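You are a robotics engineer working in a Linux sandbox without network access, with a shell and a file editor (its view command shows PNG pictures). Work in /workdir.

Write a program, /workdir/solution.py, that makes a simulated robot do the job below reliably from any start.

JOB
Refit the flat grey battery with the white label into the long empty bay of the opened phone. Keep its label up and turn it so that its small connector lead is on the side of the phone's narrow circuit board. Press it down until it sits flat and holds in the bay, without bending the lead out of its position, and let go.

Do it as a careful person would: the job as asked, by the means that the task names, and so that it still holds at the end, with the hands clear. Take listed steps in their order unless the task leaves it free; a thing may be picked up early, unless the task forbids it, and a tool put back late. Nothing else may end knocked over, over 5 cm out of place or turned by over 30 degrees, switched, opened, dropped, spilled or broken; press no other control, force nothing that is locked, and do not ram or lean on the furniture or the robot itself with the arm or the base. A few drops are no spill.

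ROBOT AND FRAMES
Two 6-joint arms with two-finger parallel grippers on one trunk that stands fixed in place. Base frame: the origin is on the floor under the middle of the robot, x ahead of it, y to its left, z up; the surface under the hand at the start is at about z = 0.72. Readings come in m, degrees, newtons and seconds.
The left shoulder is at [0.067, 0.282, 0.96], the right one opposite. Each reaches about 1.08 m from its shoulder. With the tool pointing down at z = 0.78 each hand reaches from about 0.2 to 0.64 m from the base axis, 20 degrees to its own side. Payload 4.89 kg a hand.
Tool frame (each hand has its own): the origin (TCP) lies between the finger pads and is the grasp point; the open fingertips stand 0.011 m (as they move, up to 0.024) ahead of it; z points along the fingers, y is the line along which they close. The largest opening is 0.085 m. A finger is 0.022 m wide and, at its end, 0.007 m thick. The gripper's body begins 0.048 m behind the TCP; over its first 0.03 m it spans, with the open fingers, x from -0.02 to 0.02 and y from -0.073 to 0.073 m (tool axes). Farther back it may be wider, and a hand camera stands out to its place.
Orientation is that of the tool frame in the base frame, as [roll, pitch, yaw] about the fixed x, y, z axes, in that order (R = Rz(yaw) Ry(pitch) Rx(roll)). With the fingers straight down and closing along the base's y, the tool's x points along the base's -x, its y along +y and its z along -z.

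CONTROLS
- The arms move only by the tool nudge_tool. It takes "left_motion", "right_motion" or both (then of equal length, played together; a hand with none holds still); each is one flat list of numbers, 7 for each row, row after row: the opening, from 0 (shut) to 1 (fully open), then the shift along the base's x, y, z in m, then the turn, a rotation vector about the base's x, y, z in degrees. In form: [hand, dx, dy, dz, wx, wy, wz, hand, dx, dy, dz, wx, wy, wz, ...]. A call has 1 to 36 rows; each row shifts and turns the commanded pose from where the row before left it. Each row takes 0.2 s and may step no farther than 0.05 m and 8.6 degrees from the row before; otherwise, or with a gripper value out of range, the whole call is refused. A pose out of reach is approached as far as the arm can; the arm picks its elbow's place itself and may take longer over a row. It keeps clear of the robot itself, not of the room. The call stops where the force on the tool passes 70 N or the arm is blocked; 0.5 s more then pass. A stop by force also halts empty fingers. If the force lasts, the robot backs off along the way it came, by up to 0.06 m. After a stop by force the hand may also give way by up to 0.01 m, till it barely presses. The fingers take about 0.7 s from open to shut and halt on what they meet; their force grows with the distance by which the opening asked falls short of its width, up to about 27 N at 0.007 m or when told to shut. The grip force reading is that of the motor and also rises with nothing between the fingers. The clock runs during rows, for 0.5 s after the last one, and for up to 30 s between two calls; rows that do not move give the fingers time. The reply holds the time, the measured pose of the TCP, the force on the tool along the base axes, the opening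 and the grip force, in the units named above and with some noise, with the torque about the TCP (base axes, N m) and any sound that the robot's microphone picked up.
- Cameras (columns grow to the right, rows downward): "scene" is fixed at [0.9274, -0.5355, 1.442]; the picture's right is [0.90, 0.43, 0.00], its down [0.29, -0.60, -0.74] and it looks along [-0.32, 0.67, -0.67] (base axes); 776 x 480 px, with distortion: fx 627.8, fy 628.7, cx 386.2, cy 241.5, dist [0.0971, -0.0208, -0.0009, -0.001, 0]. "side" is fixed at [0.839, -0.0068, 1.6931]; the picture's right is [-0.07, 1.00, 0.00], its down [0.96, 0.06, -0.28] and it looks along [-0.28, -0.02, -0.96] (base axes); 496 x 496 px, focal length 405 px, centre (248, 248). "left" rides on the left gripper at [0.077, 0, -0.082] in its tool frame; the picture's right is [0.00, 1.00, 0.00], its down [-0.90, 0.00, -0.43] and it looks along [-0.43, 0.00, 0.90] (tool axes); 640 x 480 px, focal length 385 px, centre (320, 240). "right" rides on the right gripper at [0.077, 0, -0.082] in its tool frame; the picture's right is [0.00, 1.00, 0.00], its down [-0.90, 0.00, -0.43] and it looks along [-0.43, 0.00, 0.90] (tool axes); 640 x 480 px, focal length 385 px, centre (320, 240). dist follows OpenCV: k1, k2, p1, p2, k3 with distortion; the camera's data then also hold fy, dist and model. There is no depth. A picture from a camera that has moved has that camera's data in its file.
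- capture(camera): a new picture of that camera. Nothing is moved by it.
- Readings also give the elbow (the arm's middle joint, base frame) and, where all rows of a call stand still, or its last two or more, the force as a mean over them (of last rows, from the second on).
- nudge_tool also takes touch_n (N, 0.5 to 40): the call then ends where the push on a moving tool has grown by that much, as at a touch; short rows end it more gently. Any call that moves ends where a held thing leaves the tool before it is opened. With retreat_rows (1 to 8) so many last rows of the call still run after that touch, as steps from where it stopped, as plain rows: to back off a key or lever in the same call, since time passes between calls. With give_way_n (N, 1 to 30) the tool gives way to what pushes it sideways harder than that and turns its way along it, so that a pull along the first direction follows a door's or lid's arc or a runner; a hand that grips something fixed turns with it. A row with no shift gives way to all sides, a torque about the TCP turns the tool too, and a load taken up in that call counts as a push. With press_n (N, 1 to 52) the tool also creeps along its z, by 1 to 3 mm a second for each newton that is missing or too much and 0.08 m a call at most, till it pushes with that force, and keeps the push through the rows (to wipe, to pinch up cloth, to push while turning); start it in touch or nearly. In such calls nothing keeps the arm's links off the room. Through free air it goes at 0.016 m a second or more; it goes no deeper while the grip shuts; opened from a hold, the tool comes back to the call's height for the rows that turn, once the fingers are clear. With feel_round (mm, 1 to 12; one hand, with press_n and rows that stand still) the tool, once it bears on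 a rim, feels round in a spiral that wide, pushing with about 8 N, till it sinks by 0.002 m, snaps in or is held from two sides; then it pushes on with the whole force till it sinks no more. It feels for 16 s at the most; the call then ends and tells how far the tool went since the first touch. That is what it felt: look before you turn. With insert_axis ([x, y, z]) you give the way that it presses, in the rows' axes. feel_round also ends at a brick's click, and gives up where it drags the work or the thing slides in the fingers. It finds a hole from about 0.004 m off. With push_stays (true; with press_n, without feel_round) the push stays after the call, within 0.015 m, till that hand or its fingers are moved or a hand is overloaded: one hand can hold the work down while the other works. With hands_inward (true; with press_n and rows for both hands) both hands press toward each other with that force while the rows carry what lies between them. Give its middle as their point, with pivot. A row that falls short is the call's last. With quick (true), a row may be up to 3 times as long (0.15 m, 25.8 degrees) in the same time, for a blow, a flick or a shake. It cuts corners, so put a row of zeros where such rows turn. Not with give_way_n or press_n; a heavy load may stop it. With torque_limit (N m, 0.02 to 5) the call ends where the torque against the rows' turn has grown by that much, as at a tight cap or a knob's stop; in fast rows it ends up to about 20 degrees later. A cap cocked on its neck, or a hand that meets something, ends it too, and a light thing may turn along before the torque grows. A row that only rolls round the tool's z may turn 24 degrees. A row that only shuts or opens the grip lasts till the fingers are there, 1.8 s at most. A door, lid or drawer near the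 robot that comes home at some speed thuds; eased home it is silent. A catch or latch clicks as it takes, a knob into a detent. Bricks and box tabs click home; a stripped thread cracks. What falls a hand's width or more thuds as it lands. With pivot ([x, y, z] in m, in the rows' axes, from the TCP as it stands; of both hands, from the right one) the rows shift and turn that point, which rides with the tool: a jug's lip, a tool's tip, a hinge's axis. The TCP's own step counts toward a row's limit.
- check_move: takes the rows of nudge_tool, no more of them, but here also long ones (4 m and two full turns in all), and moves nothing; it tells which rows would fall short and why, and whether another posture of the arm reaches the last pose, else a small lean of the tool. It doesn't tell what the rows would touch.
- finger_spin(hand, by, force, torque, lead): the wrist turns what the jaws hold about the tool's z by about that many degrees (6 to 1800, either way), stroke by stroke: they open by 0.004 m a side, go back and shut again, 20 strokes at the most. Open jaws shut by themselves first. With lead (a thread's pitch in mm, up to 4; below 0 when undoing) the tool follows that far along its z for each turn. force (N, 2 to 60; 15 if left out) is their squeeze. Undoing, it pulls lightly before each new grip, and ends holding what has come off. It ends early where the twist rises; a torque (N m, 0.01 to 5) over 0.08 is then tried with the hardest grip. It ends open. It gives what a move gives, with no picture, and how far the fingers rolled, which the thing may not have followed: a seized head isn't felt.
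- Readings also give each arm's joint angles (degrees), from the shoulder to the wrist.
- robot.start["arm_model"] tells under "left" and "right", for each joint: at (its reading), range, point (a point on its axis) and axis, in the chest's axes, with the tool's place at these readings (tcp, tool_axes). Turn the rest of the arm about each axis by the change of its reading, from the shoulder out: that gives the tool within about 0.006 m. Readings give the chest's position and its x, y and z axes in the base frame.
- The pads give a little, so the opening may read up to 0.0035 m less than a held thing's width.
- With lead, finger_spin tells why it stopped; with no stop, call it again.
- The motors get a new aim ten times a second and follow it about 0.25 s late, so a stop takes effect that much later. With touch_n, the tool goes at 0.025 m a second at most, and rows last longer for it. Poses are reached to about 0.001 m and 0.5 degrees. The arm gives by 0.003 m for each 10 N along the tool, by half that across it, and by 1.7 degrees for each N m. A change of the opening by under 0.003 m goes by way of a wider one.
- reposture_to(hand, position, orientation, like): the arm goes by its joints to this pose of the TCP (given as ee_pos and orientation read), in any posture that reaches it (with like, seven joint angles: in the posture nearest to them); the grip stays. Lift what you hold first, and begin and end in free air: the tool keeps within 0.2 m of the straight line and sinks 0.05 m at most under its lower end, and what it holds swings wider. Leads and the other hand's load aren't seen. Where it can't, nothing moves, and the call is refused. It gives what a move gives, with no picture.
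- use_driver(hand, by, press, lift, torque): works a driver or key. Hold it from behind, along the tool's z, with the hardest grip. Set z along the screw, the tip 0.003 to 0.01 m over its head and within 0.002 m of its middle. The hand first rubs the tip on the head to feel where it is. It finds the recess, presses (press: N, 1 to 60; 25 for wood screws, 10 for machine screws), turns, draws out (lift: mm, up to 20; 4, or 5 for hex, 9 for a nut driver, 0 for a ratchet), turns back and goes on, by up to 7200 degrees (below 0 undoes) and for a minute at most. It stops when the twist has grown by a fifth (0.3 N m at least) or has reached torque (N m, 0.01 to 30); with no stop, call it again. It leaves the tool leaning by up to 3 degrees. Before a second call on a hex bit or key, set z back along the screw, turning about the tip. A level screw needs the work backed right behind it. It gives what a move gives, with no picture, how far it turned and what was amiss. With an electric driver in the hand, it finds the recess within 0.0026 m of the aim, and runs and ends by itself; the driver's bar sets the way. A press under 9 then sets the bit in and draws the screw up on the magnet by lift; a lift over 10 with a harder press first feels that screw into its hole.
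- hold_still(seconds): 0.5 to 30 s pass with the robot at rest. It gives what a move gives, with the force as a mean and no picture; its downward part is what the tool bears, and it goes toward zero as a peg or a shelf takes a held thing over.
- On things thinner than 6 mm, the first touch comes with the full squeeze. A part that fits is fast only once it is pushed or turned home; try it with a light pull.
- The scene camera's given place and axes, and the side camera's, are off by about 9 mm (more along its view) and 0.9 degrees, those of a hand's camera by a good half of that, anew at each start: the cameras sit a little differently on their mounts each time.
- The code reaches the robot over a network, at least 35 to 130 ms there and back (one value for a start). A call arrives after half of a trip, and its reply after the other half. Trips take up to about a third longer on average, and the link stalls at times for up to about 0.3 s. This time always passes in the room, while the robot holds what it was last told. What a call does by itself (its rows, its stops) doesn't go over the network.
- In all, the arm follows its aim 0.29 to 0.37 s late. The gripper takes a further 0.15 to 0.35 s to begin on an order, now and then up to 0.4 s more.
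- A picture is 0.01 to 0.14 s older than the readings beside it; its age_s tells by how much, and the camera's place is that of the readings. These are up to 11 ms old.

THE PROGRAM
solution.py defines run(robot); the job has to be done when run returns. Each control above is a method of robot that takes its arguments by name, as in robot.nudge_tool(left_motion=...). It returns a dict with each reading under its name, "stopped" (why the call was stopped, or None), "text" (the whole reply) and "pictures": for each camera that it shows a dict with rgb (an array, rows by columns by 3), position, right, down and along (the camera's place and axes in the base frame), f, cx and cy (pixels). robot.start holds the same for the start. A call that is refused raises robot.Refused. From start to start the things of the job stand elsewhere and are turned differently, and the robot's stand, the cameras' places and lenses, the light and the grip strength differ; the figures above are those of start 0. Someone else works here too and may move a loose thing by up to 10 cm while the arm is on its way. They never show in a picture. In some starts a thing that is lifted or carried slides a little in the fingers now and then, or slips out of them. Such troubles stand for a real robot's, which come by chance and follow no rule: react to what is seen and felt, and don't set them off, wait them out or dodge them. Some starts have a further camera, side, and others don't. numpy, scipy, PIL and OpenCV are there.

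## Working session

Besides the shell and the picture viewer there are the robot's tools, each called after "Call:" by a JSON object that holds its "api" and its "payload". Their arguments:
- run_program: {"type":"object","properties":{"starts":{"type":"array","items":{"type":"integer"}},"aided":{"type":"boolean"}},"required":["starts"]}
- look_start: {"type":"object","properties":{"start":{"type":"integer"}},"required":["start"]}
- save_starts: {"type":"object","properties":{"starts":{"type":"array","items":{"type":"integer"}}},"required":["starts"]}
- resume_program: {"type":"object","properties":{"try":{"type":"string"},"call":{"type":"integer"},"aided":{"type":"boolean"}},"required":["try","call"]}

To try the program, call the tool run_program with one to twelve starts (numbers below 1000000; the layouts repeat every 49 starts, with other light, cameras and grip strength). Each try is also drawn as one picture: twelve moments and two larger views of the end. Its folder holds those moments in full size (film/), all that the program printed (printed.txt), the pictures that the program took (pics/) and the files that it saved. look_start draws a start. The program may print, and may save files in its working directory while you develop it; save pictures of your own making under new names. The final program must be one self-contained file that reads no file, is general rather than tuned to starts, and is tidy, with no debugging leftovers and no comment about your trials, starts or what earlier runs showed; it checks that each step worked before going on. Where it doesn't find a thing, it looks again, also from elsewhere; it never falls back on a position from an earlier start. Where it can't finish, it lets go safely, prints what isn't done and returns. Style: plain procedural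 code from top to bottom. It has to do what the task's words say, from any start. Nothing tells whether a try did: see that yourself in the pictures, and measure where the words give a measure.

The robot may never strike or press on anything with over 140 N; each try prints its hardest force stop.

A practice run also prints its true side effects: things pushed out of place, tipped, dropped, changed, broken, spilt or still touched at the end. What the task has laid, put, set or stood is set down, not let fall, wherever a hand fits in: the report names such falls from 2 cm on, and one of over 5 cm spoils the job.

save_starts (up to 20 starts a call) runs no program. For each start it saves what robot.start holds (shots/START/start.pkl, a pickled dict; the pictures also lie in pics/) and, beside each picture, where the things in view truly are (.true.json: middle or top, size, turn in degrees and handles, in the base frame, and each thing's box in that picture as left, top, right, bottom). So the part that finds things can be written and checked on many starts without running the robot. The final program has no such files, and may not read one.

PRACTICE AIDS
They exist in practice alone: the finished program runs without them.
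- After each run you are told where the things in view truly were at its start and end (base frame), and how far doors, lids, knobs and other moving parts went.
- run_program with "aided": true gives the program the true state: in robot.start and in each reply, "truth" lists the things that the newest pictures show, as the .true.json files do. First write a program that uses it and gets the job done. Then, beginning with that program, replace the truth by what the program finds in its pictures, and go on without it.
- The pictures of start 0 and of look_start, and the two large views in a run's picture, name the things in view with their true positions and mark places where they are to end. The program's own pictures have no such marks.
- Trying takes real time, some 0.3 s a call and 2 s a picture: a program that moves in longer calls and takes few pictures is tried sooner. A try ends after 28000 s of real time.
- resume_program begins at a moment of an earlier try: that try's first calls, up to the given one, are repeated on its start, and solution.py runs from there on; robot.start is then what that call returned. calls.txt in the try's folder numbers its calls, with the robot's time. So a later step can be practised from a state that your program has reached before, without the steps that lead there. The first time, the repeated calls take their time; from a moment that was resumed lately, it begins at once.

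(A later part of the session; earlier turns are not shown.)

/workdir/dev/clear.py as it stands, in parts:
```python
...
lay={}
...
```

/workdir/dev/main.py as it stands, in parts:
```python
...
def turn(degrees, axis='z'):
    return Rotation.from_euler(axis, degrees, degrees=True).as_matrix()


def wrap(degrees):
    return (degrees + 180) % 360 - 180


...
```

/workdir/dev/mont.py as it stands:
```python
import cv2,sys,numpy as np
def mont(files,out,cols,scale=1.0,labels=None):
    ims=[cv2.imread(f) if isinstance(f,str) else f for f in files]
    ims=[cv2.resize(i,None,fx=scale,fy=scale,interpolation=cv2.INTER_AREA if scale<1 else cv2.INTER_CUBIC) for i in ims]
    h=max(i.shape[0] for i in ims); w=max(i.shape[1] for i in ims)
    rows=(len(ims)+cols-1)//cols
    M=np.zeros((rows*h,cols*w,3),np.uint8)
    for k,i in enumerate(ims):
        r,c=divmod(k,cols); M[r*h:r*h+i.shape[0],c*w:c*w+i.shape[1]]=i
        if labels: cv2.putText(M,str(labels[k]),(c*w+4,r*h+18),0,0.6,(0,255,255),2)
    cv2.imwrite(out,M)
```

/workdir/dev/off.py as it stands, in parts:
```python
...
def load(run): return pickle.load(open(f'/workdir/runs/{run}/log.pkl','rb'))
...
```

```bash
cd /workdir; cat dev/debug_tail.py; cat dev/inject_tail.py; cat dev/off.py; cat dev/showlog.py; ls runs | tail -30; cat runs/024_start9/trace.txt | head -120
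```

```text
# ================= debug wrapper (development only)
import pickle as _pk, time as _tm
np.set_printoptions(suppress=True, precision=1, linewidth=200)
_LOG = []; _TR = {}; _ARM = {}
_find, _refine, _note, _cal, _tilt, _look, _misfit, _spot = find, refine, note, calibrate, tilt_to_reach, look, misfit, free_spot
_S = []
def refine(*a):
    r = _refine(*a); _S.append(r); return r
def find(view, thing, near=None):
    _S.clear(); t0 = _tm.process_time()
    r = _find(view, thing, near)
    best = max(_S, key=lambda f: f[0]); p, R = best[1]
    other = max([f[0] for f in _S if np.linalg.norm(f[1][0] - p) > 0.01 or abs(wrap(yaw_of(f[1][1]) - yaw_of(R))) > 5] + [0])
    name = 'phone battery' if thing is BATTERY else 'opened phone'
    t = _TR.get(name); e = ''
    if t: e = 'err %s %.1f' % ((p - np.r_[t['centre'][:2], t['foot_top_z'][0]]) * 1000, wrap(yaw_of(R) - t['yaw']))
    print('   #%d %s %.2f/%.2f %s yaw %.1f sl %.1f %s (%.1fs)' % (len(_LOG) - 1, 'B' if thing is BATTERY else 'P', best[0], other, p * 1000, yaw_of(R), slant_of(R), e, _tm.process_time() - t0))
    _LOG[-1]['finds'].append((name, near, best))
    return r
def calibrate(arm, s):
    r = _cal(arm, s); print('   lens', arm['lens'] * 1000); return r
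def tilt_to_reach(*a, **k):
    r = _tilt(*a, **k); print('   tilt', r); return r
def free_spot(*a):
    r = _spot(*a); print('   spot', None if r is None else r * 1000); return r
def misfit(b, p):
    r = _misfit(b, p); print('   misfit', (r[0] @ p[1])[:2] * 1000, '%.2f deg, worst %.2f, dz %.1f, slant %.1f' % (r[1], r[2] * 1000, (p[1].T @ (b[0] - p[0]))[2] * 1000, slant_of(p[1].T @ b[1]))); return r
class _Proxy:
    def __init__(s, r): s.r = r; s.start = r.start; s.Refused = r.Refused
    def check_move(s, **k): return s.r.check_move(**k)
    def hold_still(s, **k): s.last = s.r.hold_still(**k); return s.last
    def nudge_tool(s, **k):
        r = s.r.nudge_tool(**k); m = np.array(k['left_motion']).reshape(-1, 7)
        ex = [l for l in r['text'].split('\n') if not l.startswith(('left', 'right', 'chest', 'time', 'stopped'))]
        print('%5.1f d' % r['time_s'], m[:, 1:4].sum(0) * 1000, {a: b for a, b in k.items() if a != 'left_motion'} or '', '->', np.array(r['left_ee_pos']) * 1000, r['left_orientation'][1:], 'F', r['left_force'], 'o', r['left_opening'], (r['stopped'] or '')[:62].replace('the force on the tool changed', 'TOUCH'), ex or '')
        return r
    def capture(s, **k):
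        c = s.r.capture(**k); _TR.clear(); _TR.update({t['name']: t for t in c.get('truth', [])})
        if 'phone battery lead' in _TR and _TR['phone battery lead'].get('now'): print('   LEAD', _TR['phone battery lead']['now'])
        _LOG.append(dict(c, r={a: b for a, b in s.last.items() if a != 'truth'}, finds=[], lens=_ARM['arm']['lens'].copy()))
        return c
def note(arm, r): _ARM['arm'] = arm; _note(arm, r)
_run = run
def run(robot):
    import sys, io
    out = sys.stdout; buf = io.StringIO(); sys.stdout = buf
    try: _run(_Proxy(robot))
    finally:
        sys.stdout = out; open('trace.txt', 'w').write(buf.getvalue()); _pk.dump(_LOG, open('log.pkl', 'wb'))
        print('\n'.join(l for l in buf.getvalue().split('\n') if l.startswith(('Setback', 'Done', 'Not'))))
_lane = free_lane
def free_lane(*a):
    r = _lane(*a); print('   lane %.1f' % (r * 1000)); return r

_slide = slide
def slide(arm, point, way, R, twist=0.0):
    print('   SLIDE at', point * 1000, 'way', way * 1000, 'twist %.1f' % twist); _slide(arm, point, way, R, twist)

_lay = lay_in; _N = [0]
def lay_in(arm, offset, phone, lane):
    _N[0] += 1
    rng = np.random.default_rng(int(abs(phone[0][0]) * 1e7) % 100000)
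    if _N[0] > 2 or (_N[0] == 2 and rng.random() < 0.3): return _lay(arm, offset, phone, lane)
    seat = seat_of(phone); w = np.array([seat[0] - 0.04, lane, seat[2]])
    u = rng.uniform(-1.0, 1.0) if _N[0] == 1 else rng.uniform(0, 1)
    carry(arm, offset, (arm['p'][0], lane, 0), yaw_of(phone[1]), TRAVEL)
    if u > 0: carry(arm, offset, w, yaw_of(phone[1]), TRAVEL)
    p = (w + u * (seat - w) if u > 0 else w + (0.07 * u, 0, 0)) + (0, rng.normal() * 0.004, 0)
    carry(arm, offset, p, yaw_of(phone[1]) + rng.normal() * 2, TRAVEL)
    set_fingers(arm, ASTRIDE); arm['jostled'] = True
    raise Setback('INJECTED drop u=%.2f off %s' % (u, ((p - seat) @ turn(heading_at(phone)))[:2] * 1000))
import sys,pickle; sys.path.insert(0,'/workdir/dev')
from main import *
import main
np.set_printoptions(suppress=True,precision=1,linewidth=200)
class Fake:
    def __init__(s,l): s.l=l
    def hold_still(s,**k): return s.l['r']
    def capture(s,**k): return s.l
def view_of(l,lens=None):
    arm={'robot':Fake(l),'lens':l.get('lens',np.zeros(3)) if lens is None else lens}
    return look(arm)
def load(run): return pickle.load(open(f'/workdir/runs/{run}/log.pkl','rb'))
def draw(l,poses=(),v=None):
    v=v or view_of(l); im=l['pictures']['left']['rgb'][...,::-1].copy()
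    cs,_=cv2.findContours(v['clear'],cv2.RETR_LIST,cv2.CHAIN_APPROX_SIMPLE); cv2.drawContours(im,cs,-1,(255,0,255),1)
    for thing,(p,R) in poses:
        P,N=edge_points(thing)
        for u in project(v,p+P@R.T): cv2.circle(im,tuple(int(round(a*4)) for a in u),4,(0,0,255) if thing is BATTERY else (0,255,0),-1,cv2.LINE_AA,2)
    return im
import sys,pickle,cv2
from mont import *
run=sys.argv[1]; idx=[int(a) for a in sys.argv[4:]]
L=pickle.load(open(f'../runs/{run}/log.pkl','rb'))
ims=[cv2.cvtColor(list(L[i]['pictures'].values())[0]['rgb'],cv2.COLOR_RGB2BGR) for i in idx]
mont(ims,'m1.png',int(sys.argv[2]),float(sys.argv[3]),idx)
008_start4
009_start7
010_start7
011_start7
012_start7
013_start7
014_start0
014_start1
014_start2
014_start3
014_start38
014_start5
015_start1
016_start1
017_start3
018_start1
019_start3
020_start3
021_start3
022_start1
022_start38
023_start1
024_start10
024_start11
024_start12
024_start13
024_start14
024_start6
024_start8
024_start9
  1.3 d [ 0.   0.  21.8]  -> [632.4 268.8 959.8] [0.0, 180.0] F [0.0, 0.1, -0.6] o 0.0849  
  3.7 d [  -2.4 -248.8    0.2]  -> [627.8  22.6 960.4] [0.0, 180.0] F [0.0, -0.2, -0.3] o 0.0849  
   #0 B 0.75/0.28 [765.1  20.4 725.8] yaw -88.7 sl 1.4 err [-4.9  0.4  5.8] 1.3 (1.4s)
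  7.4 d [ 92.1  -3.1 -40.3]  -> [720.9  19.  921.8] [15.0, -180.0] F [0.9, -0.2, 0.2] o 0.0849  
   #1 B 0.80/0.29 [764.5  18.7 724.8] yaw -88.7 sl 1.4 err [-5.5 -1.3  4.8] 1.3 (1.4s)
   #1 P 0.88/0.28 [887.8   3.9 723.9] yaw 6.5 sl 0.0 err [-4.2 -0.1  3.9] 0.5 (1.7s)
   lane 18.9
   spot [645.4  18.9 720. ]
   misfit [116.1 -17. ] 95.12 deg, worst 202.95, dz 0.9, slant 1.4
   tilt 12
   misfit [116.1 -17. ] 95.12 deg, worst 202.95, dz 0.9, slant 1.4
   tilt 0
 13.7 d [  43.7   -0.3 -117.9]  -> [767.9  16.6 802.6] [-0.2, 179.9] F [0.4, -0.4, -0.3] o 0.0002  
   #2 B 0.91/0.43 [766.2  18.8 725.6] yaw -89.5 sl 0.4 err [-3.8 -1.2  5.6] 0.5 (0.2s)
   SLIDE at [766.2  20.  725.6] way [-120.8    0.1   -0. ] twist 0.0
 16.1 d [ -1.9   3.3 -36.6]  -> [766.5  20.8 764.8] [-0.1, -180.0] F [0.4, -0.2, 0.4] o 0.0002  
 20.9 d [  0.   0. -26.] {'touch_n': 2.5} -> [764.7  20.5 747.5] [-0.1, -180.0] F [0.2, 0.4, 0.4] o 0.0002 stopped in row 21 (left hand): TOUCH b 
 25.4 d [-120.8    0.2    0. ] {'press_n': 4} -> [644.5  20.5 747.4] [0.3, 180.0] F [1.3, 0.5, 2.7] o 0.0002  
 26.6 d [ 0.  0. 15.]  -> [643.4  19.7 760.4] [0.2, 180.0] F [-0.5, -1.3, 0.1] o 0.0002  
 27.7 d [ 2.  -0.8 43.8]  -> [644.9  19.9 804.6] [0.2, 180.0] F [-0.2, 0.0, -0.1] o 0.0002  
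   #3 B 0.97/0.64 [645.9  18.9 725.9] yaw -89.3 sl 0.3 err [-4.1 -1.1  5.9] 0.7 (0.3s)
 32.8 d [  1.1  -3.7 -12.7]  -> [646.3  17.1 791.7] [11.6, 90.7] F [-0.1, 0.0, 0.7] o 0.056  
   #4 B 0.97/0.24 [647.4  25.2 725.2] yaw -89.4 sl 0.3 err [-2.6  5.2  5.2] 0.6 (0.3s)
   lens [1.8 0.5 6.8]
 35.3 d [  2.9   0.6 -30.1]  -> [648.7  17.6 760.9] [12.1, 90.8] F [0.1, 0.0, 0.4] o 0.056  
   #5 B 0.87/0.39 [649.3  20.8 720. ] yaw -89.4 sl 0.1 err [-0.7  0.8  0. ] 0.6 (0.3s)
 37.7 d [ 0.6  0.6 -9.1]  -> [649.   18.5 751.3] [12.1, 90.3] F [0.1, -0.3, 0.4] o 0.056  
 41.3 d [  0.   0. -16.] {'touch_n': 2.5} -> [650.2  17.6 741.5] [12.1, 90.3] F [-0.8, -1.0, 0.1] o 0.056 stopped in row 15 (left hand): TOUCH b 
 42.3 d [0.  0.  1.2]  -> [650.3  18.8 742.5] [12.1, 90.3] F [-0.5, -0.1, 0.5] o 0.056  
 44.3 d [0. 0. 0.]  -> [650.2  18.  743.2] [12.0, 90.3] F [-0.3, 1.2, 2.6] o 0.0466  
 45.5 d [ 0.  0. 15.]  -> [650.1  18.  758.9] [12.1, 90.3] F [-0.9, -0.1, -0.3] o 0.0466  
   #6 B 0.86/0.18 [649.1  19.9 735.8] yaw -89.4 sl 0.1 err [-0.9  0.9 -0.2] 0.6 (0.3s)
 50.8 d [ 2.   2.1 -0.9]  -> [652.5  19.1 755.9] [12.0, -173.9] F [0.7, 0.6, -0.3] o 0.0466  
 53.4 d [191.3   0.9   2.3]  -> [813.7  21.3 756.4] [11.7, -173.9] F [0.0, -0.7, 0.2] o 0.039 stopped in row 10 (left hand): the held thing left the tool; t 
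Setback: the battery slipped out of the fingers
 54.5 d [0. 0. 0.]  -> [813.3  21.5 757. ] [11.7, -173.9] F [-0.9, 0.0, 1.2] o 0.0562  
 56.5 d [ 0.  0. 60.]  -> [811.7  22.8 816. ] [11.7, -173.9] F [0.9, 0.1, -0.5] o 0.0562  
 58.6 d [-181.7   -2.8  144. ]  -> [632.8  18.5 961.1] [0.4, 179.7] F [0.3, -0.1, -0.1] o 0.0562  
 60.1 d [0. 0. 0.]  -> [632.5  18.6 960.7] [0.3, 179.8] F [0.8, -0.1, 0.2] o 0.0851  
   #7 B 0.93/0.48 [792.8  26.5 723. ] yaw 7.6 sl 5.5  (1.5s)
 64.0 d [ 87.4   1.4 -40.7]  -> [718.8  19.4 919.9] [14.6, -179.9] F [-0.1, 0.0, -0.7] o 0.0851  
   #8 B 0.92/0.51 [792.3  25.5 724. ] yaw 7.6 sl 5.3 err [0.3 1.5 4. ] 0.6 (1.5s)
   #8 P 0.91/0.26 [892.3   6.  719.1] yaw 6.4 sl 0.1 err [ 0.3  2.  -0.9] 0.4 (1.8s)
   lane 23.0
   spot [647.4  23.  720. ]
   misfit [ 92.5 -19. ] -1.13 deg, worst 92.95, dz 5.1, slant 5.3
   tilt 12
   misfit [ 92.5 -19. ] -1.13 deg, worst 92.95, dz 5.1, slant 5.3
   tilt 0
 70.4 d [  73.6    6.3 -115.7]  -> [793.5  26.2 806.2] [-0.1, -179.8] F [0.4, -0.3, -0.3] o 0.0001  
   #9 B 0.89/0.24 [792.   25.1 724.5] yaw 7.4 sl 3.5 err [-0.   1.1  4.5] 0.4 (0.2s)
   SLIDE at [752.4  19.9 722.2] way [-50.6  -2.   -0. ] twist 0.0
 73.1 d [-40.7  -5.8 -39.3]  -> [753.2  21.5 765. ] [0.0, 179.7] F [0.2, 0.1, -0.5] o 0.0001  
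 77.4 d [  0.   0. -26.] {'touch_n': 2.5} -> [751.   20.8 750. ] [-0.1, 179.7] F [0.5, 0.0, 1.3] o 0.0001 stopped in row 19 (left hand): TOUCH b 
 81.9 d [-50.6  -2.    0. ] {'press_n': 4} -> [700.4  19.5 747.7] [0.2, -179.8] F [1.1, -0.2, 3.6] o 0.0001  
 83.0 d [ 0.  0. 15.]  -> [700.6  18.9 762.3] [0.2, -179.8] F [-0.6, -0.1, 0.2] o 0.0001  
 84.4 d [40.8  4.1 41.9]  -> [740.   24.4 804.3] [-0.2, 179.9] F [-0.1, -0.4, -0.8] o 0.0001  
   #10 B 0.89/0.12 [743.4  23.5 720.1] yaw 8.1 sl 1.2 err [-0.6  0.5  0.1] 0.1 (0.2s)
 87.1 d [  6.1  -0.3 -12.5]  -> [746.3  23.8 791.4] [12.2, -171.8] F [0.1, 0.5, -0.1] o 0.0565  
   #11 B 0.78/0.20 [744.1  23.6 720. ] yaw 8.3 sl 0.3 err [ 0.1  0.6 -0. ] 0.3 (0.3s)
 89.6 d [  0.6   0.1 -29.5]  -> [746.5  23.1 763.3] [12.0, -171.9] F [-0.2, 0.0, 0.0] o 0.0565  
   #12 B 0.78/0.23 [742.4  22.9 720. ] yaw 8.0 sl 4.4 err [-1.6 -0.1 -0. ] -0.0 (0.3s)
 92.0 d [ -1.5   0.2 -11.5]  -> [746.4  22.9 751.5] [12.1, -171.9] F [-0.5, -0.6, 0.4] o 0.0565  
 94.8 d [  0.   0. -16.] {'touch_n': 2.5} -> [746.3  22.9 741.6] [12.0, -171.8] F [0.4, -0.5, 0.6] o 0.0565 stopped in row 12 (left hand): TOUCH b 
 95.8 d [0.  0.  1.2]  -> [746.2  22.9 742.8] [12.0, -171.9] F [0.7, 0.5, -0.3] o 0.0565  
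 97.8 d [0. 0. 0.]  -> [746.1  22.7 743.4] [12.1, -171.9] F [-0.9, -0.9, 2.1] o 0.0469  
 98.9 d [ 0.  0. 15.]  -> [746.   22.8 757.2] [12.0, -171.9] F [-0.5, 1.1, -0.5] o 0.0469  
   #13 B 0.79/0.20 [743.7  23.1 734.8] yaw 8.3 sl 0.2 err [-0.3  0.1  0.8] 0.3 (0.3s)
101.2 d [ 2.2 -0.2  0.3]  -> [747.9  22.9 757.7] [12.0, -173.4] F [0.7, 0.0, -0.8] o 0.0469  
103.1 d [100.7  -0.2   0.7]  -> [847.4  22.5 757.3] [12.1, -173.7] F [-0.2, 0.1, -1.4] o 0.0469  
104.3 d [22.   1.1  1.1]  -> [869.8  24.8 758.4] [12.1, -171.4] F [-0.3, 0.7, 0.0] o 0.0469  
105.6 d [0. 0. 0.]  -> [869.9  24.8 758.4] [12.1, -171.4] F [0.4, -0.1, -0.1] o 0.0558  
Setback: INJECTED drop u=0.52 off [-18.2   8.9]
107.7 d [ 0.  0. 60.]  -> [871.3  25.2 817.7] [12.1, -171.4] F [0.5, 0.0, -0.2] o 0.0558  
110.3 d [-241.3   -5.2  142.3]  -> [630.5  18.4 964.1] [0.2, -179.7] F [-0.4, 0.9, 0.0] o 0.0558  
111.8 d [0. 0. 0.]  -> [630.4  18.3 964. ] [0.1, -179.8] F [0.1, -0.5, -0.3] o 0.0852  
   #14 B 0.96/0.60 [869.3  27.3 724. ] yaw 9.0 sl 0.6  (1.5s)
115.8 d [ 89.6   1.7 -44. ]  -> [719.9  21.3 918.9] [14.6, 179.7] F [0.0, 0.4, 0.6] o 0.0852  
   #15 B 0.97/0.58 [868.4  25.7 725. ] yaw 9.0 sl 0.6  (1.6s)
   #15 P 0.88/0.29 [891.6   6.1 720.1] yaw 6.4 sl 0.1 err [-0.4  2.1  0.1] 0.4 (1.9s)
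   lane 23.1
   spot [646.3  23.1 720. ]
   misfit [ 16.2 -10.4] -2.56 deg, worst 17.26, dz 4.9, slant 0.7
   tilt 12
123.1 d [ 155.3    5.4 -149.2]  -> [875.   27.5 768. ] [11.9, -173.7] F [-0.1, 0.1, -0.1] o 0.0558  
   #16 B 0.98/0.20 [867.4  24.5 726.5] yaw 8.9 sl 0.2 err [-0.6  0.5 -0.5] 0.9 (0.3s)
   #16 P 0.94/0.31 [891.9   4.8 720.2] yaw 6.4 sl 0.1 err [-0.1  0.8  0.2] 0.4 (0.3s)
   misfit [ 17.4 -10.8] -2.56 deg, worst 18.53, dz 6.3, slant 0.2
   misfit [ 17.4 -10.8] -2.56 deg, worst 18.53, dz 6.3, slant 0.2
   misfit [ 17.4 -10.8] -2.56 deg, worst 18.53, dz 6.3, slant 0.2
   tilt 12
   SLIDE at [867.4  24.5 726.5] way [  1.2 -10.7   0. ] twist -2.6
126.4 d [-1.9 -2.3 -0.1]  -> [873.3  24.4 768.8] [12.0, -173.3] F [-0.5, 0.4, -1.3] o 0.0001  
130.0 d [  0.   0. -26.] {'touch_n': 2.5} -> [872.9  23.5 755.8] [12.0, -173.3] F [0.2, 0.3, 0.8] o 0.0001 stopped in row 15 (left hand): TOUCH b 
132.8 d [  1.2 -10.9   0. ] {'press_n': 4} -> [874.6  13.6 753.3] [12.0, -176.3] F [-0.2, -0.3, 0.9] o 0.0001  
133.9 d [ 0.  0. 15.]  -> [875.2  13.2 767.5] [12.1, -176.3] F [0.3, -0.1, 0.5] o 0.0001  
135.5 d [-0.   1.4  2.3]  -> [874.   15.3 769.9] [12.0, -173.8] F [0.8, 0.4, 0.2] o 0.0567  
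   #17 B 0.98/0.26 [870.1  15.8 723.6] yaw 6.2 sl 2.6 err [0.1 0.8 2.6] 0.2 (0.3s)
   #17 P 0.91/0.55 [892.    4.7 720. ] yaw 6.4 sl 0.1 err [-0.   0.7 -0. ] 0.4 (0.4s)
   misfit [15.8 -1.9] 0.24 deg, worst 15.89, dz 3.7, slant 2.6
   misfit [15.8 -1.9] 0.24 deg, worst 15.89, dz 3.7, slant 2.6
   misfit [15.8 -1.9] 0.24 deg, worst 15.89, dz 3.7, slant 2.6
   tilt 12
   SLIDE at [835.4  12.  725.2] way [ 0.2 -2.   0. ] twist 0.2
139.2 d [-33.   -2.6  -1.9]  -> [841.7  13.4 769.4] [12.1, -173.3] F [-0.2, 0.7, 0.5] o 0.0002  
143.0 d [  0.   0. -26.] {'touch_n': 2.5} -> [842.3  11.9 754.8] [12.1, -173.3] F [-0.3, -0.8, 0.8] o 0.0002 stopped in row 17 (left hand): TOUCH b 
144.8 d [ 0.3 -1.9 -0. ] {'press_n': 4} -> [843.1  10.3 754.2] [11.7, -173.2] F [0.0, 0.6, 4.0] o 0.0002  
145.9 d [ 0.  0. 15.]  -> [842.6  10.  766.7] [11.6, -173.2] F [0.7, -0.3, -2.0] o 0.0002  
147.7 d [34.3  4.5  3.1]  -> [877.7  14.8 770.7] [12.1, -173.8] F [-0.5, -0.4, -0.6] o 0.056  
   #18 B 0.90/0.28 [870.4  13.9 724.1] yaw 6.2 sl 2.8 err [-0.6  0.9  3.1] 0.2 (0.3s)
   #18 P 0.88/0.49 [891.6   4.8 720.5] yaw 6.3 sl 0.2 err [-0.4  0.8  0.5] 0.3 (0.3s)
   misfit [15.4  0.2] 0.11 deg, worst 15.42, dz 3.6, slant 2.7
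   misfit [15.4  0.2] 0.11 deg, worst 15.42, dz 3.6, slant 2.7
   misfit [15.4  0.2] 0.11 deg, worst 15.42, dz 3.6, slant 2.7
   tilt 12
   SLIDE at [870.4  13.9 724.1] way [15.3  1.9 -0. ] twist 0.1
151.1 d [-1.6 -0.2 -2.7]  -> [876.1  14.1 768.4] [12.0, -173.8] F [0.5, -1.5, 0.6] o 0.0002  
155.2 d [  0.   0. -26.] {'touch_n': 2.5} -> [875.5  14.8 753.3] [12.0, -173.8] F [-0.2, 0.1, 0.4] o 0.0002 stopped in row 18 (left hand): TOUCH b 
158.3 d [15.3  1.9  0. ] {'press_n': 4} -> [891.   16.6 752.1] [12.0, -173.8] F [-0.9, -0.5, 2.7] o 0.0002  
159.5 d [ 0.  0. 15.]  -> [890.8  16.5 765.9] [12.0, -173.8] F [0.0, 0.1, 0.4] o 0.0002  
```

```bash
cd /workdir/dev; python showlog.py 024_start9 3 0.8 0 1 2 3 4 7 8 9 10; python - <<'E'
import json,glob
for s in range(49):
    fs=glob.glob(f'/workdir/shots/{s}/pics/*.true.json')
    T={}
    for f in fs:
        d=json.load(open(f))
        d=d if isinstance(d,list) else d.get('things',d)
        for t in d: T[t['name']]=t
    if s==9: print(json.dumps(T.get('battery cover')),list(T))
    b=T['phone battery'];p=T['opened phone'];c=T.get('battery cover')
    if c: print(s,'cover-batt',[round((c['centre'][i]-b['centre'][i])*1000,1) for i in range(3)],'yaw',c['yaw'],c.get('size'),c.get('foot_top_z'),'phone',[round((p['centre'][i]-b['centre'][i])*1000,1) for i in range(2)],p['yaw'],'batt z',b['foot_top_z'],b['yaw'])
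    else: print(s,'no cover',p['yaw'])
E
```

```text
Traceback (most recent call last):
  File "<stdin>", line 10, in <module>
KeyError: 'phone battery'
```

View /workdir/dev/m1.png

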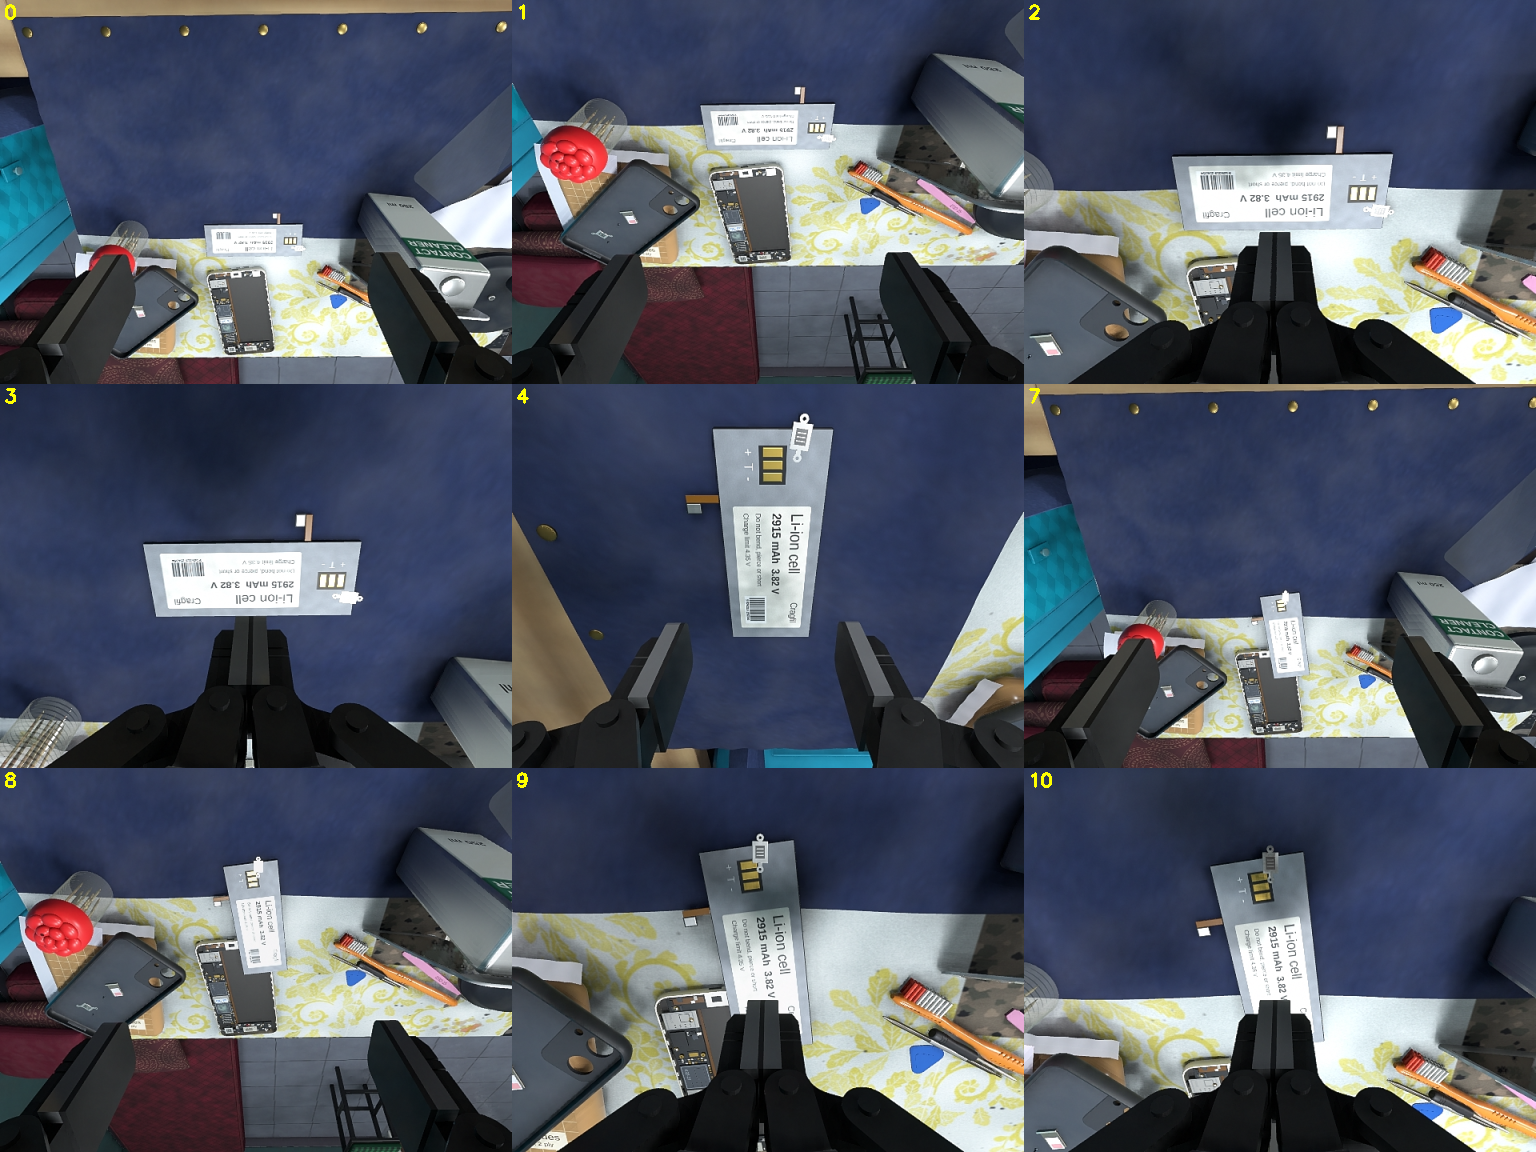

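```bash
cd /workdir/dev; cat clear.py | head -30; ls ../shots/9/pics; python - <<'E'
import json,glob
for s in range(49):
    fs=glob.glob(f'/workdir/shots/{s}/pics/*.true.json')
    T={}
    for f in fs:
        d=json.load(open(f))
        d=d if isinstance(d,list) else d.get('things',d)
        for t in d: T[t['name']]=t
    if s==9: print(json.dumps(T.get('battery cover')),list(T))
    b=T.get('phone battery');p=T.get('opened phone');c=T.get('battery cover')
    if not(b and p): print(s,'missing',b is None,p is None, c and (c['centre'],c['yaw'])); continue
    if c: print(s,'cover-batt',[round((c['centre'][i]-b['centre'][i])*1000,1) for i in range(3)],'yaw',c['yaw'],c.get('foot_top_z'),'phone',[round((p['centre'][i]-b['centre'][i])*1000,1) for i in range(2)],p['yaw'],'batt z',b['foot_top_z'],b['yaw'])
    else: print(s,'no cover',p['yaw'])
E
```

```text
import json,glob,pickle,numpy as np,cv2,sys
from off import *
L=load('014_start3'); T3={}
for l in L:
    for t in l.get('truth',[]): T3.setdefault(t['name'],t)
tin3=np.array(T3['sealed cleaner tin']['centre'])
sh=np.array([0.729,0.173,0])-tin3*(1,1,0)
if __name__=='__main__':
  for n,t in T3.items():
    c=t.get('centre')
    if c and c[0]+sh[0]>0.5 and -0.25<c[1]<0.25 and n!='toothpick' and 'screw ' not in n+' ': print(n,(np.array(c)+sh).round(3).tolist(),t.get('size'),t.get('yaw'),t.get('foot_top_z'))
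lay={}
for s in range(49):
    T={}
    for f in glob.glob(f'../shots/{s}/pics/*.true.json'):
        d=json.load(open(f)); d=d if isinstance(d,list) else d.get('things',d)
        for t in d: T.setdefault(t['name'],t)
    if 'opened phone' in T and 'sealed cleaner tin' in T:
        o=np.array(T['sealed cleaner tin']['centre'])[:2]-(0.729,0.173)
        lay[s]=(np.array(T['opened phone']['centre'])[:2]-o,T['opened phone']['yaw'],o)
if __name__=='__main__':
  print(len(lay))
  im=np.full((900,900,3),255,np.uint8)
  def px(p): return np.c_[450-(np.array(p)[:,1])*2000, 850-(np.array(p)[:,0]-0.6)*2000].astype(np.int32)
  def rect(c,sz,yaw): return np.array(c[:2])+(np.array([(-1,-1),(1,-1),(1,1),(-1,1)])*np.array(sz[:2])/2)@turn(yaw)[:2,:2].T
  for n,t in T3.items():
    if t.get('size') and t.get('yaw') is not None and t.get('foot_top_z') and n not in('opened phone','phone battery') and t['size'][0]>0.02:
        r=rect(np.array(t['centre'])+sh,t['size'],t['yaw']); cv2.polylines(im,[px(r)],True,(0,0,255) if t['foot_top_z'][1]>0.735 else (0,160,0),1); cv2.putText(im,n,tuple(px(r).mean(0).astype(int).tolist()),0,0.35,(0,0,0))
  for s,(c,yaw,o) in lay.items():
    seat=c+(turn(yaw)@SEAT)[:2]; h=(yaw+90)%180-90
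000_left.json
000_left.png
000_left.true.json
000_right.json
000_right.png
000_right.true.json
000_scene.json
000_scene.png
000_scene.true.json
000_side.json
000_side.png
000_side.true.json
0 missing True False None
1 missing True False None
2 missing True False None
3 missing True False None
4 missing True False None
5 missing True False None
6 missing True False None
7 missing True False None
8 missing True False None
null ['opened phone', 'sealed cleaner tin', 'alcohol bottle cap', 'lamp lower arm', 'navy curtain', 'glass screen guard', 'phone display', 'white wiping rag', 'alcohol bottle', 'plastic spudger', 'lamp swivel', 'nipper handle', 'repair book cover', 'repair book', 'black flex board', 'steel nippers']
9 missing True False None
10 missing True False None
11 missing True False None
12 missing True False None
13 missing True False None
14 missing True False None
15 missing True False None
16 missing True False None
17 missing True False None
18 missing True False None
19 missing True False None
20 missing True False None
21 missing True False None
22 missing True False None
23 missing True False None
24 missing True False None
25 missing True False None
26 missing True False None
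27 missing True False None
28 missing True False None
29 missing True False None
30 missing True False None
31 missing True False None
32 missing True False None
33 missing True False None
34 missing True False None
35 missing True False None
36 missing True False None
37 missing True False None
38 missing True False None
39 missing True False None
40 missing True False None
41 missing True False None
42 missing True False None
43 missing True False None
44 missing True False None
45 missing True False None
46 missing True False None
47 missing True False None
48 missing True False None
```

```bash
cd /workdir/dev; python - <<'E'
from off import *
import glob,os
for r in sorted(glob.glob('../runs/0*/log.pkl')):
    r=os.path.basename(os.path.dirname(r))
    if not r.startswith(('014','022','024')): continue
    L=load(r); last=None
    for i,l in enumerate(L):
        for t in l.get('truth',[]):
            if 'cover' in t['name'] and 'book' not in t['name'] or 'bracket' in t['name']:
                k=(t['name'],tuple(t['centre']),t.get('yaw'))
                if k!=last: print(r,i,k,t.get('size'),t.get('foot_top_z'))
                last=k
E
ls ../runs/024_start9; cat ../runs/024_start9/printed.txt; ls /workdir /workdir/dev
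```

```text
014_start0 1 ('battery cover', (0.83, 0.134, 0.722), -14.0) [0.008, 0.018, 0.0] [0.72, 0.725]
014_start0 3 ('battery cover', (0.825, 0.137, 0.72), -32.0) [0.008, 0.018, 0.0] [0.72, 0.72]
014_start0 7 ('camera bracket', (0.991, 0.004, 0.725), -4.0) [0.011, 0.018, 0.0] [0.725, 0.726]
014_start0 7 ('battery cover', (0.825, 0.137, 0.72), -32.0) [0.008, 0.018, 0.0] [0.72, 0.72]
014_start0 8 ('camera bracket', (0.991, 0.004, 0.725), -4.0) [0.011, 0.018, 0.0] [0.725, 0.726]
014_start0 8 ('battery cover', (0.825, 0.137, 0.72), -32.0) [0.008, 0.018, 0.0] [0.72, 0.72]
014_start0 9 ('camera bracket', (0.991, 0.004, 0.725), -4.0) [0.011, 0.018, 0.0] [0.725, 0.726]
014_start0 9 ('battery cover', (0.825, 0.137, 0.72), -32.0) [0.008, 0.018, 0.0] [0.72, 0.72]
014_start0 10 ('camera bracket', (0.991, 0.004, 0.725), -4.0) [0.011, 0.018, 0.0] [0.725, 0.726]
014_start0 10 ('battery cover', (0.825, 0.137, 0.72), -32.0) [0.008, 0.018, 0.0] [0.72, 0.72]
014_start0 11 ('camera bracket', (0.991, 0.004, 0.725), -4.0) [0.011, 0.018, 0.0] [0.725, 0.726]
014_start0 11 ('battery cover', (0.825, 0.137, 0.72), -32.0) [0.008, 0.018, 0.0] [0.72, 0.72]
014_start0 12 ('camera bracket', (0.991, 0.004, 0.725), -4.0) [0.011, 0.018, 0.0] [0.725, 0.726]
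014_start0 12 ('battery cover', (0.825, 0.137, 0.72), -32.0) [0.008, 0.018, 0.0] [0.72, 0.72]
014_start0 13 ('camera bracket', (0.991, 0.003, 0.725), -4.0) [0.011, 0.018, 0.0] [0.725, 0.726]
014_start0 13 ('battery cover', (0.825, 0.137, 0.72), -32.0) [0.008, 0.018, 0.0] [0.72, 0.72]
014_start1 1 ('camera bracket', (0.899, 0.013, 0.725), 177.0) [0.011, 0.018, 0.0] [0.725, 0.726]
014_start2 1 ('camera bracket', (0.804, 0.019, 0.725), 175.0) [0.011, 0.018, 0.0] [0.725, 0.726]
014_start3 1 ('camera bracket', (0.814, 0.058, 0.725), 165.0) [0.011, 0.018, 0.0] [0.725, 0.726]
014_start3 11 ('camera bracket', (0.814, 0.058, 0.725), 166.0) [0.011, 0.018, 0.0] [0.725, 0.726]
014_start38 2 ('camera bracket', (0.875, 0.057, 0.725), -173.0) [0.011, 0.018, 0.0] [0.725, 0.726]
014_start38 28 ('connector cover', (0.939, -0.118, 0.745), 38.0) [0.018, 0.015, 0.0] [0.745, 0.746]
014_start38 30 ('camera bracket', (0.875, 0.057, 0.725), -173.0) [0.011, 0.018, 0.0] [0.725, 0.726]
014_start38 31 ('connector cover', (0.939, -0.118, 0.745), 38.0) [0.018, 0.015, 0.0] [0.745, 0.746]
014_start38 32 ('camera bracket', (0.875, 0.057, 0.725), -173.0) [0.011, 0.018, 0.0] [0.725, 0.726]
014_start38 32 ('connector cover', (0.939, -0.118, 0.745), 38.0) [0.018, 0.015, 0.0] [0.745, 0.746]
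014_start5 1 ('battery cover', (0.859, 0.079, 0.722), 11.0) [0.008, 0.018, 0.0] [0.72, 0.724]
014_start5 7 ('camera bracket', (0.97, -0.087, 0.725), -24.0) [0.011, 0.018, 0.0] [0.725, 0.726]
014_start5 7 ('battery cover', (0.859, 0.079, 0.722), 11.0) [0.008, 0.018, 0.0] [0.72, 0.724]
014_start5 8 ('camera bracket', (0.97, -0.087, 0.725), -24.0) [0.011, 0.018, 0.0] [0.725, 0.726]
014_start5 8 ('battery cover', (0.859, 0.079, 0.722), 11.0) [0.008, 0.018, 0.0] [0.72, 0.724]
014_start5 9 ('camera bracket', (0.97, -0.087, 0.725), -24.0) [0.011, 0.018, 0.0] [0.725, 0.726]
014_start5 9 ('battery cover', (0.859, 0.079, 0.722), 11.0) [0.008, 0.018, 0.0] [0.72, 0.724]
014_start5 10 ('camera bracket', (0.97, -0.087, 0.725), -24.0) [0.011, 0.018, 0.0] [0.725, 0.726]
014_start5 10 ('battery cover', (0.859, 0.079, 0.722), 11.0) [0.008, 0.018, 0.0] [0.72, 0.724]
014_start5 11 ('camera bracket', (0.97, -0.087, 0.725), -24.0) [0.011, 0.018, 0.0] [0.725, 0.726]
014_start5 11 ('battery cover', (0.859, 0.079, 0.722), 11.0) [0.008, 0.018, 0.0] [0.72, 0.724]
022_start1 1 ('camera bracket', (0.899, 0.013, 0.725), 177.0) [0.011, 0.018, 0.0] [0.725, 0.726]
022_start1 12 ('camera bracket', (0.901, 0.012, 0.725), 177.0) [0.011, 0.018, 0.0] [0.725, 0.726]
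022_start38 2 ('camera bracket', (0.875, 0.057, 0.725), -173.0) [0.011, 0.018, 0.0] [0.725, 0.726]
022_start38 7 ('connector cover', (0.939, -0.118, 0.745), 38.0) [0.018, 0.015, 0.0] [0.745, 0.746]
022_start38 8 ('camera bracket', (0.875, 0.057, 0.725), -173.0) [0.011, 0.018, 0.0] [0.725, 0.726]
022_start38 8 ('connector cover', (0.939, -0.118, 0.745), 38.0) [0.018, 0.015, 0.0] [0.745, 0.746]
022_start38 9 ('camera bracket', (0.875, 0.057, 0.725), -173.0) [0.011, 0.018, 0.0] [0.725, 0.726]
022_start38 9 ('connector cover', (0.939, -0.118, 0.745), 38.0) [0.018, 0.015, 0.0] [0.745, 0.746]
022_start38 10 ('camera bracket', (0.875, 0.057, 0.725), -173.0) [0.011, 0.018, 0.0] [0.725, 0.726]
022_start38 10 ('connector cover', (0.939, -0.118, 0.745), 38.0) [0.018, 0.015, 0.0] [0.745, 0.746]
022_start38 11 ('camera bracket', (0.876, 0.057, 0.725), -173.0) [0.011, 0.018, 0.0] [0.725, 0.726]
022_start38 11 ('connector cover', (0.939, -0.118, 0.745), 38.0) [0.018, 0.015, 0.0] [0.745, 0.746]
024_start10 2 ('camera bracket', (0.868, 0.075, 0.725), -162.0) [0.011, 0.018, 0.0] [0.725, 0.726]
024_start10 27 ('camera bracket', (0.868, 0.076, 0.725), -162.0) [0.011, 0.018, 0.0] [0.725, 0.726]
024_start10 29 ('camera bracket', (0.869, 0.076, 0.725), -162.0) [0.011, 0.018, 0.0] [0.725, 0.726]
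024_start11 1 ('battery cover', (0.793, 0.102, 0.72), -9.0) [0.008, 0.018, 0.0] [0.72, 0.72]
024_start11 16 ('camera bracket', (0.971, 0.007, 0.725), 4.0) [0.011, 0.018, 0.0] [0.725, 0.726]
024_start11 16 ('battery cover', (0.793, 0.102, 0.72), -9.0) [0.008, 0.018, 0.0] [0.72, 0.72]
024_start11 17 ('camera bracket', (0.971, 0.007, 0.725), 4.0) [0.011, 0.018, 0.0] [0.725, 0.726]
024_start11 17 ('battery cover', (0.793, 0.102, 0.72), -9.0) [0.008, 0.018, 0.0] [0.72, 0.72]
024_start11 18 ('camera bracket', (0.971, 0.007, 0.725), 4.0) [0.011, 0.018, 0.0] [0.725, 0.726]
024_start11 18 ('battery cover', (0.793, 0.102, 0.72), -9.0) [0.008, 0.018, 0.0] [0.72, 0.72]
024_start11 19 ('camera bracket', (0.969, 0.006, 0.725), 4.0) [0.011, 0.018, 0.0] [0.725, 0.726]
024_start11 19 ('battery cover', (0.793, 0.102, 0.72), -9.0) [0.008, 0.018, 0.0] [0.72, 0.72]
024_start11 20 ('camera bracket', (0.969, 0.006, 0.725), 5.0) [0.011, 0.018, 0.0] [0.725, 0.726]
024_start11 20 ('battery cover', (0.793, 0.102, 0.72), -9.0) [0.008, 0.018, 0.0] [0.72, 0.72]
024_start12 1 ('battery cover', (0.815, 0.084, 0.72), 140.0) [0.008, 0.018, 0.0] [0.72, 0.72]
024_start12 9 ('camera bracket', (0.956, -0.055, 0.725), -9.0) [0.011, 0.018, 0.0] [0.725, 0.726]
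024_start12 10 ('battery cover', (0.815, 0.084, 0.72), 140.0) [0.008, 0.018, 0.0] [0.72, 0.72]
024_start12 16 ('camera bracket', (0.956, -0.055, 0.725), -9.0) [0.011, 0.018, 0.0] [0.725, 0.726]
024_start12 16 ('battery cover', (0.815, 0.084, 0.72), 140.0) [0.008, 0.018, 0.0] [0.72, 0.72]
024_start12 17 ('camera bracket', (0.956, -0.055, 0.725), -9.0) [0.011, 0.018, 0.0] [0.725, 0.726]
024_start12 18 ('battery cover', (0.815, 0.084, 0.72), 140.0) [0.008, 0.018, 0.0] [0.72, 0.72]
024_start12 19 ('camera bracket', (0.955, -0.055, 0.725), -9.0) [0.011, 0.018, 0.0] [0.725, 0.726]
024_start12 19 ('battery cover', (0.815, 0.084, 0.72), 140.0) [0.008, 0.018, 0.0] [0.72, 0.72]
024_start12 20 ('camera bracket', (0.955, -0.055, 0.725), -9.0) [0.011, 0.018, 0.0] [0.725, 0.726]
024_start12 20 ('battery cover', (0.815, 0.084, 0.72), 140.0) [0.008, 0.018, 0.0] [0.72, 0.72]
024_start13 1 ('camera bracket', (0.864, 0.073, 0.725), -162.0) [0.011, 0.018, 0.0] [0.725, 0.726]
024_start13 12 ('camera bracket', (0.865, 0.074, 0.725), -162.0) [0.011, 0.018, 0.0] [0.725, 0.726]
024_start14 1 ('battery cover', (0.849, 0.079, 0.72), 1.0) [0.008, 0.018, 0.0] [0.72, 0.72]
024_start14 13 ('camera bracket', (1.042, 0.018, 0.725), 15.0) [0.011, 0.018, 0.0] [0.725, 0.726]
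024_start14 13 ('battery cover', (0.849, 0.079, 0.72), 1.0) [0.008, 0.018, 0.0] [0.72, 0.72]
024_start14 14 ('camera bracket', (1.042, 0.018, 0.725), 15.0) [0.011, 0.018, 0.0] [0.725, 0.726]
024_start14 14 ('battery cover', (0.849, 0.079, 0.72), 1.0) [0.008, 0.018, 0.0] [0.72, 0.72]
024_start14 15 ('camera bracket', (1.042, 0.018, 0.725), 15.0) [0.011, 0.018, 0.0] [0.725, 0.726]
024_start14 15 ('battery cover', (0.849, 0.079, 0.72), 1.0) [0.008, 0.018, 0.0] [0.72, 0.72]
024_start14 16 ('camera bracket', (1.042, 0.018, 0.725), 15.0) [0.011, 0.018, 0.0] [0.725, 0.726]
024_start14 16 ('battery cover', (0.849, 0.079, 0.72), 1.0) [0.008, 0.018, 0.0] [0.72, 0.72]
024_start14 17 ('camera bracket', (1.042, 0.018, 0.725), 15.0) [0.011, 0.018, 0.0] [0.725, 0.726]
024_start14 17 ('battery cover', (0.849, 0.079, 0.72), 1.0) [0.008, 0.018, 0.0] [0.72, 0.72]
024_start6 2 ('camera bracket', (0.85, 0.065, 0.725), 158.0) [0.011, 0.018, 0.0] [0.725, 0.726]
024_start6 18 ('camera bracket', (0.85, 0.064, 0.725), 158.0) [0.011, 0.018, 0.0] [0.725, 0.726]
024_start6 18 ('battery cover', (0.981, -0.114, 0.72), -101.0) [0.008, 0.018, 0.0] [0.72, 0.72]
024_start6 19 ('camera bracket', (0.849, 0.065, 0.725), 158.0) [0.011, 0.018, 0.0] [0.725, 0.726]
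024_start6 19 ('battery cover', (0.981, -0.114, 0.72), -101.0) [0.008, 0.018, 0.0] [0.72, 0.72]
024_start6 20 ('camera bracket', (0.85, 0.064, 0.725), 158.0) [0.011, 0.018, 0.0] [0.725, 0.726]
024_start6 20 ('battery cover', (0.981, -0.114, 0.72), -101.0) [0.008, 0.018, 0.0] [0.72, 0.72]
024_start8 2 ('camera bracket', (0.843, 0.115, 0.725), 177.0) [0.011, 0.018, 0.0] [0.725, 0.726]
024_start8 17 ('camera bracket', (0.843, 0.113, 0.725), 178.0) [0.011, 0.018, 0.0] [0.725, 0.726]
024_start8 18 ('camera bracket', (0.843, 0.11, 0.725), 178.0) [0.011, 0.018, 0.0] [0.725, 0.726]
024_start8 19 ('camera bracket', (0.844, 0.109, 0.725), 179.0) [0.011, 0.018, 0.0] [0.725, 0.726]
024_start8 20 ('camera bracket', (0.844, 0.108, 0.725), 179.0) [0.011, 0.018, 0.0] [0.725, 0.726]
024_start8 21 ('camera bracket', (0.843, 0.108, 0.725), 179.0) [0.011, 0.018, 0.0] [0.725, 0.726]
024_start9 1 ('battery cover', (0.781, 0.075, 0.724), -8.0) [0.008, 0.018, 0.0] [0.724, 0.724]
024_start9 3 ('battery cover', (0.661, 0.075, 0.724), -7.0) [0.008, 0.018, 0.0] [0.724, 0.724]
024_start9 6 ('battery cover', (0.661, 0.074, 0.74), -7.0) [0.008, 0.018, 0.0] [0.739, 0.74]
024_start9 7 ('battery cover', (0.738, 0.024, 0.724), 89.0) [0.008, 0.018, 0.0] [0.723, 0.725]
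024_start9 10 ('battery cover', (0.689, 0.022, 0.724), 90.0) [0.008, 0.018, 0.0] [0.724, 0.724]
024_start9 13 ('battery cover', (0.689, 0.022, 0.738), 90.0) [0.008, 0.018, 0.0] [0.738, 0.738]
024_start9 15 ('battery cover', (0.785, 0.012, 0.72), -20.0) [0.008, 0.018, 0.0] [0.72, 0.72]
024_start9 16 ('camera bracket', (0.961, -0.015, 0.725), 6.0) [0.011, 0.018, 0.0] [0.725, 0.726]
024_start9 17 ('battery cover', (0.785, 0.012, 0.72), -20.0) [0.008, 0.018, 0.0] [0.72, 0.72]
024_start9 17 ('camera bracket', (0.961, -0.015, 0.725), 6.0) [0.011, 0.018, 0.0] [0.725, 0.726]
024_start9 18 ('battery cover', (0.785, 0.012, 0.72), -20.0) [0.008, 0.018, 0.0] [0.72, 0.72]
024_start9 19 ('camera bracket', (0.961, -0.015, 0.725), 6.0) [0.011, 0.018, 0.0] [0.725, 0.726]
024_start9 19 ('battery cover', (0.785, 0.012, 0.72), -20.0) [0.008, 0.018, 0.0] [0.72, 0.72]
024_start9 20 ('camera bracket', (0.962, -0.015, 0.725), 6.0) [0.011, 0.018, 0.0] [0.725, 0.726]
024_start9 20 ('battery cover', (0.785, 0.012, 0.72), -20.0) [0.008, 0.018, 0.0] [0.72, 0.72]
024_start9 21 ('camera bracket', (0.962, -0.015, 0.725), 6.0) [0.011, 0.018, 0.0] [0.725, 0.726]
024_start9 21 ('battery cover', (0.785, 0.012, 0.72), -20.0) [0.008, 0.018, 0.0] [0.72, 0.72]
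calls.txt
film
film.png
log.pkl
pics
printed.txt
solution.py
trace.txt
Setback: the battery slipped out of the fingers
Setback: INJECTED drop u=0.52 off [-18.2   8.9]
Done: the battery sits in the bay.
/workdir:
dev
pics
runs
shots
solution.py
start0

/workdir/dev:
aided1.py
ba.pkl
ba.py
cal005.npy
clear.py
debug_tail.py
exp_drag.py
exp_grip.py
exp_head.py
inject_tail.py
kin.py
m1.png
m2.png
main.py
main_v1.py
model_ba.py
mont.py
off.py
pr.sh
reach.py
rect.py
rect2.py
showlog.py
t1.py
t2.py
tab.py
tab2.py
vis.py
```

```bash
cd /workdir/dev; python - <<'E'
from off import *
import glob,os
from clear import lay
for r in sorted(glob.glob('../runs/0*/log.pkl')):
    r=os.path.basename(os.path.dirname(r))
    if not r.startswith(('014','022','024')): continue
    L=load(r); T={}
    for l in L[:3]:
        for t in l.get('truth',[]): T.setdefault(t['name'],t)
    for l in L:
        for t in l.get('truth',[]): T.setdefault(t['name'],t)
    if 'battery cover' in T:
        p=T['opened phone'];c=T['battery cover'];b=T['phone battery']
        print(r,'in phone',(np.subtract(c['centre'],p['centre'])@turn(p['yaw']))[:2]*1000,wrap(c['yaw']-p['yaw']),'in batt',(np.subtract(c['centre'],b['centre'])@turn(b['yaw']))[:2]*1000,wrap(c['yaw']-b['yaw']),c['foot_top_z'], 'phone yaw',p['yaw'])
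print()
for s,(c,yaw,o) in lay.items():
    q=c+(turn(yaw)@(-0.103,0.082,0))[:2]
    d=(np.r_[q-(0.77,0.02),0]@turn(-90))[:2]*1000
    if abs(d[0])<85 and abs(d[1])<50: print(s,'yaw',yaw,'in batt',d)
E
```

```text
014_start0 in phone [-102.7   92.1] -10.0 in batt [-64.  10.] 76.0 [0.72, 0.725] phone yaw -4.0
014_start5 in phone [-102.5   80.2] 35.0 in batt [-109.   89.] 101.0 [0.72, 0.724] phone yaw -24.0
024_start11 in phone [-103.6   81.4] -13.0 in batt [-82.  23.] 81.0 [0.72, 0.72] phone yaw 4.0
024_start12 in phone [-94.1  89.4] 149.0 in batt [-114.   45.] -130.0 [0.72, 0.72] phone yaw -9.0
024_start14 in phone [-103.2   82.5] -14.0 in batt [-59.  29.] 91.0 [0.72, 0.72] phone yaw 15.0
024_start6 in phone [-121.6   90. ] 101.0 in batt [134. 211.] -11.0 [0.72, 0.72] phone yaw 158.0
024_start9 in phone [-103.    82.2] -14.0 in batt [-55.  11.] 82.0 [0.724, 0.724] phone yaw 6.0

0 yaw -4.0 in batt [-54.   9.]
4 yaw 5.0 in batt [-44.7  -2.8]
7 yaw 0.0 in batt [-79.  21.]
9 yaw 6.0 in batt [-54.8  11. ]
11 yaw 4.0 in batt [-82.6  23.5]
14 yaw 15.0 in batt [-58.5  29.3]
15 yaw -4.0 in batt [-54.  40.]
17 yaw 10.0 in batt [-55.9  14.3]
19 yaw 2.0 in batt [-61.4   4.2]
26 yaw 22.0 in batt [-24.4  25.8]
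30 yaw -8.0 in batt [-60.5  22.4]
32 yaw -10.0 in batt [-69.6  47.8]
37 yaw 4.0 in batt [-71.6  38.5]
39 yaw 14.0 in batt [-44.6  15.2]
44 yaw 3.0 in batt [-80.5   9.8]
47 yaw -1.0 in batt [-42.8  38.4]
48 yaw 14.0 in batt [-57.6  22.2]
```

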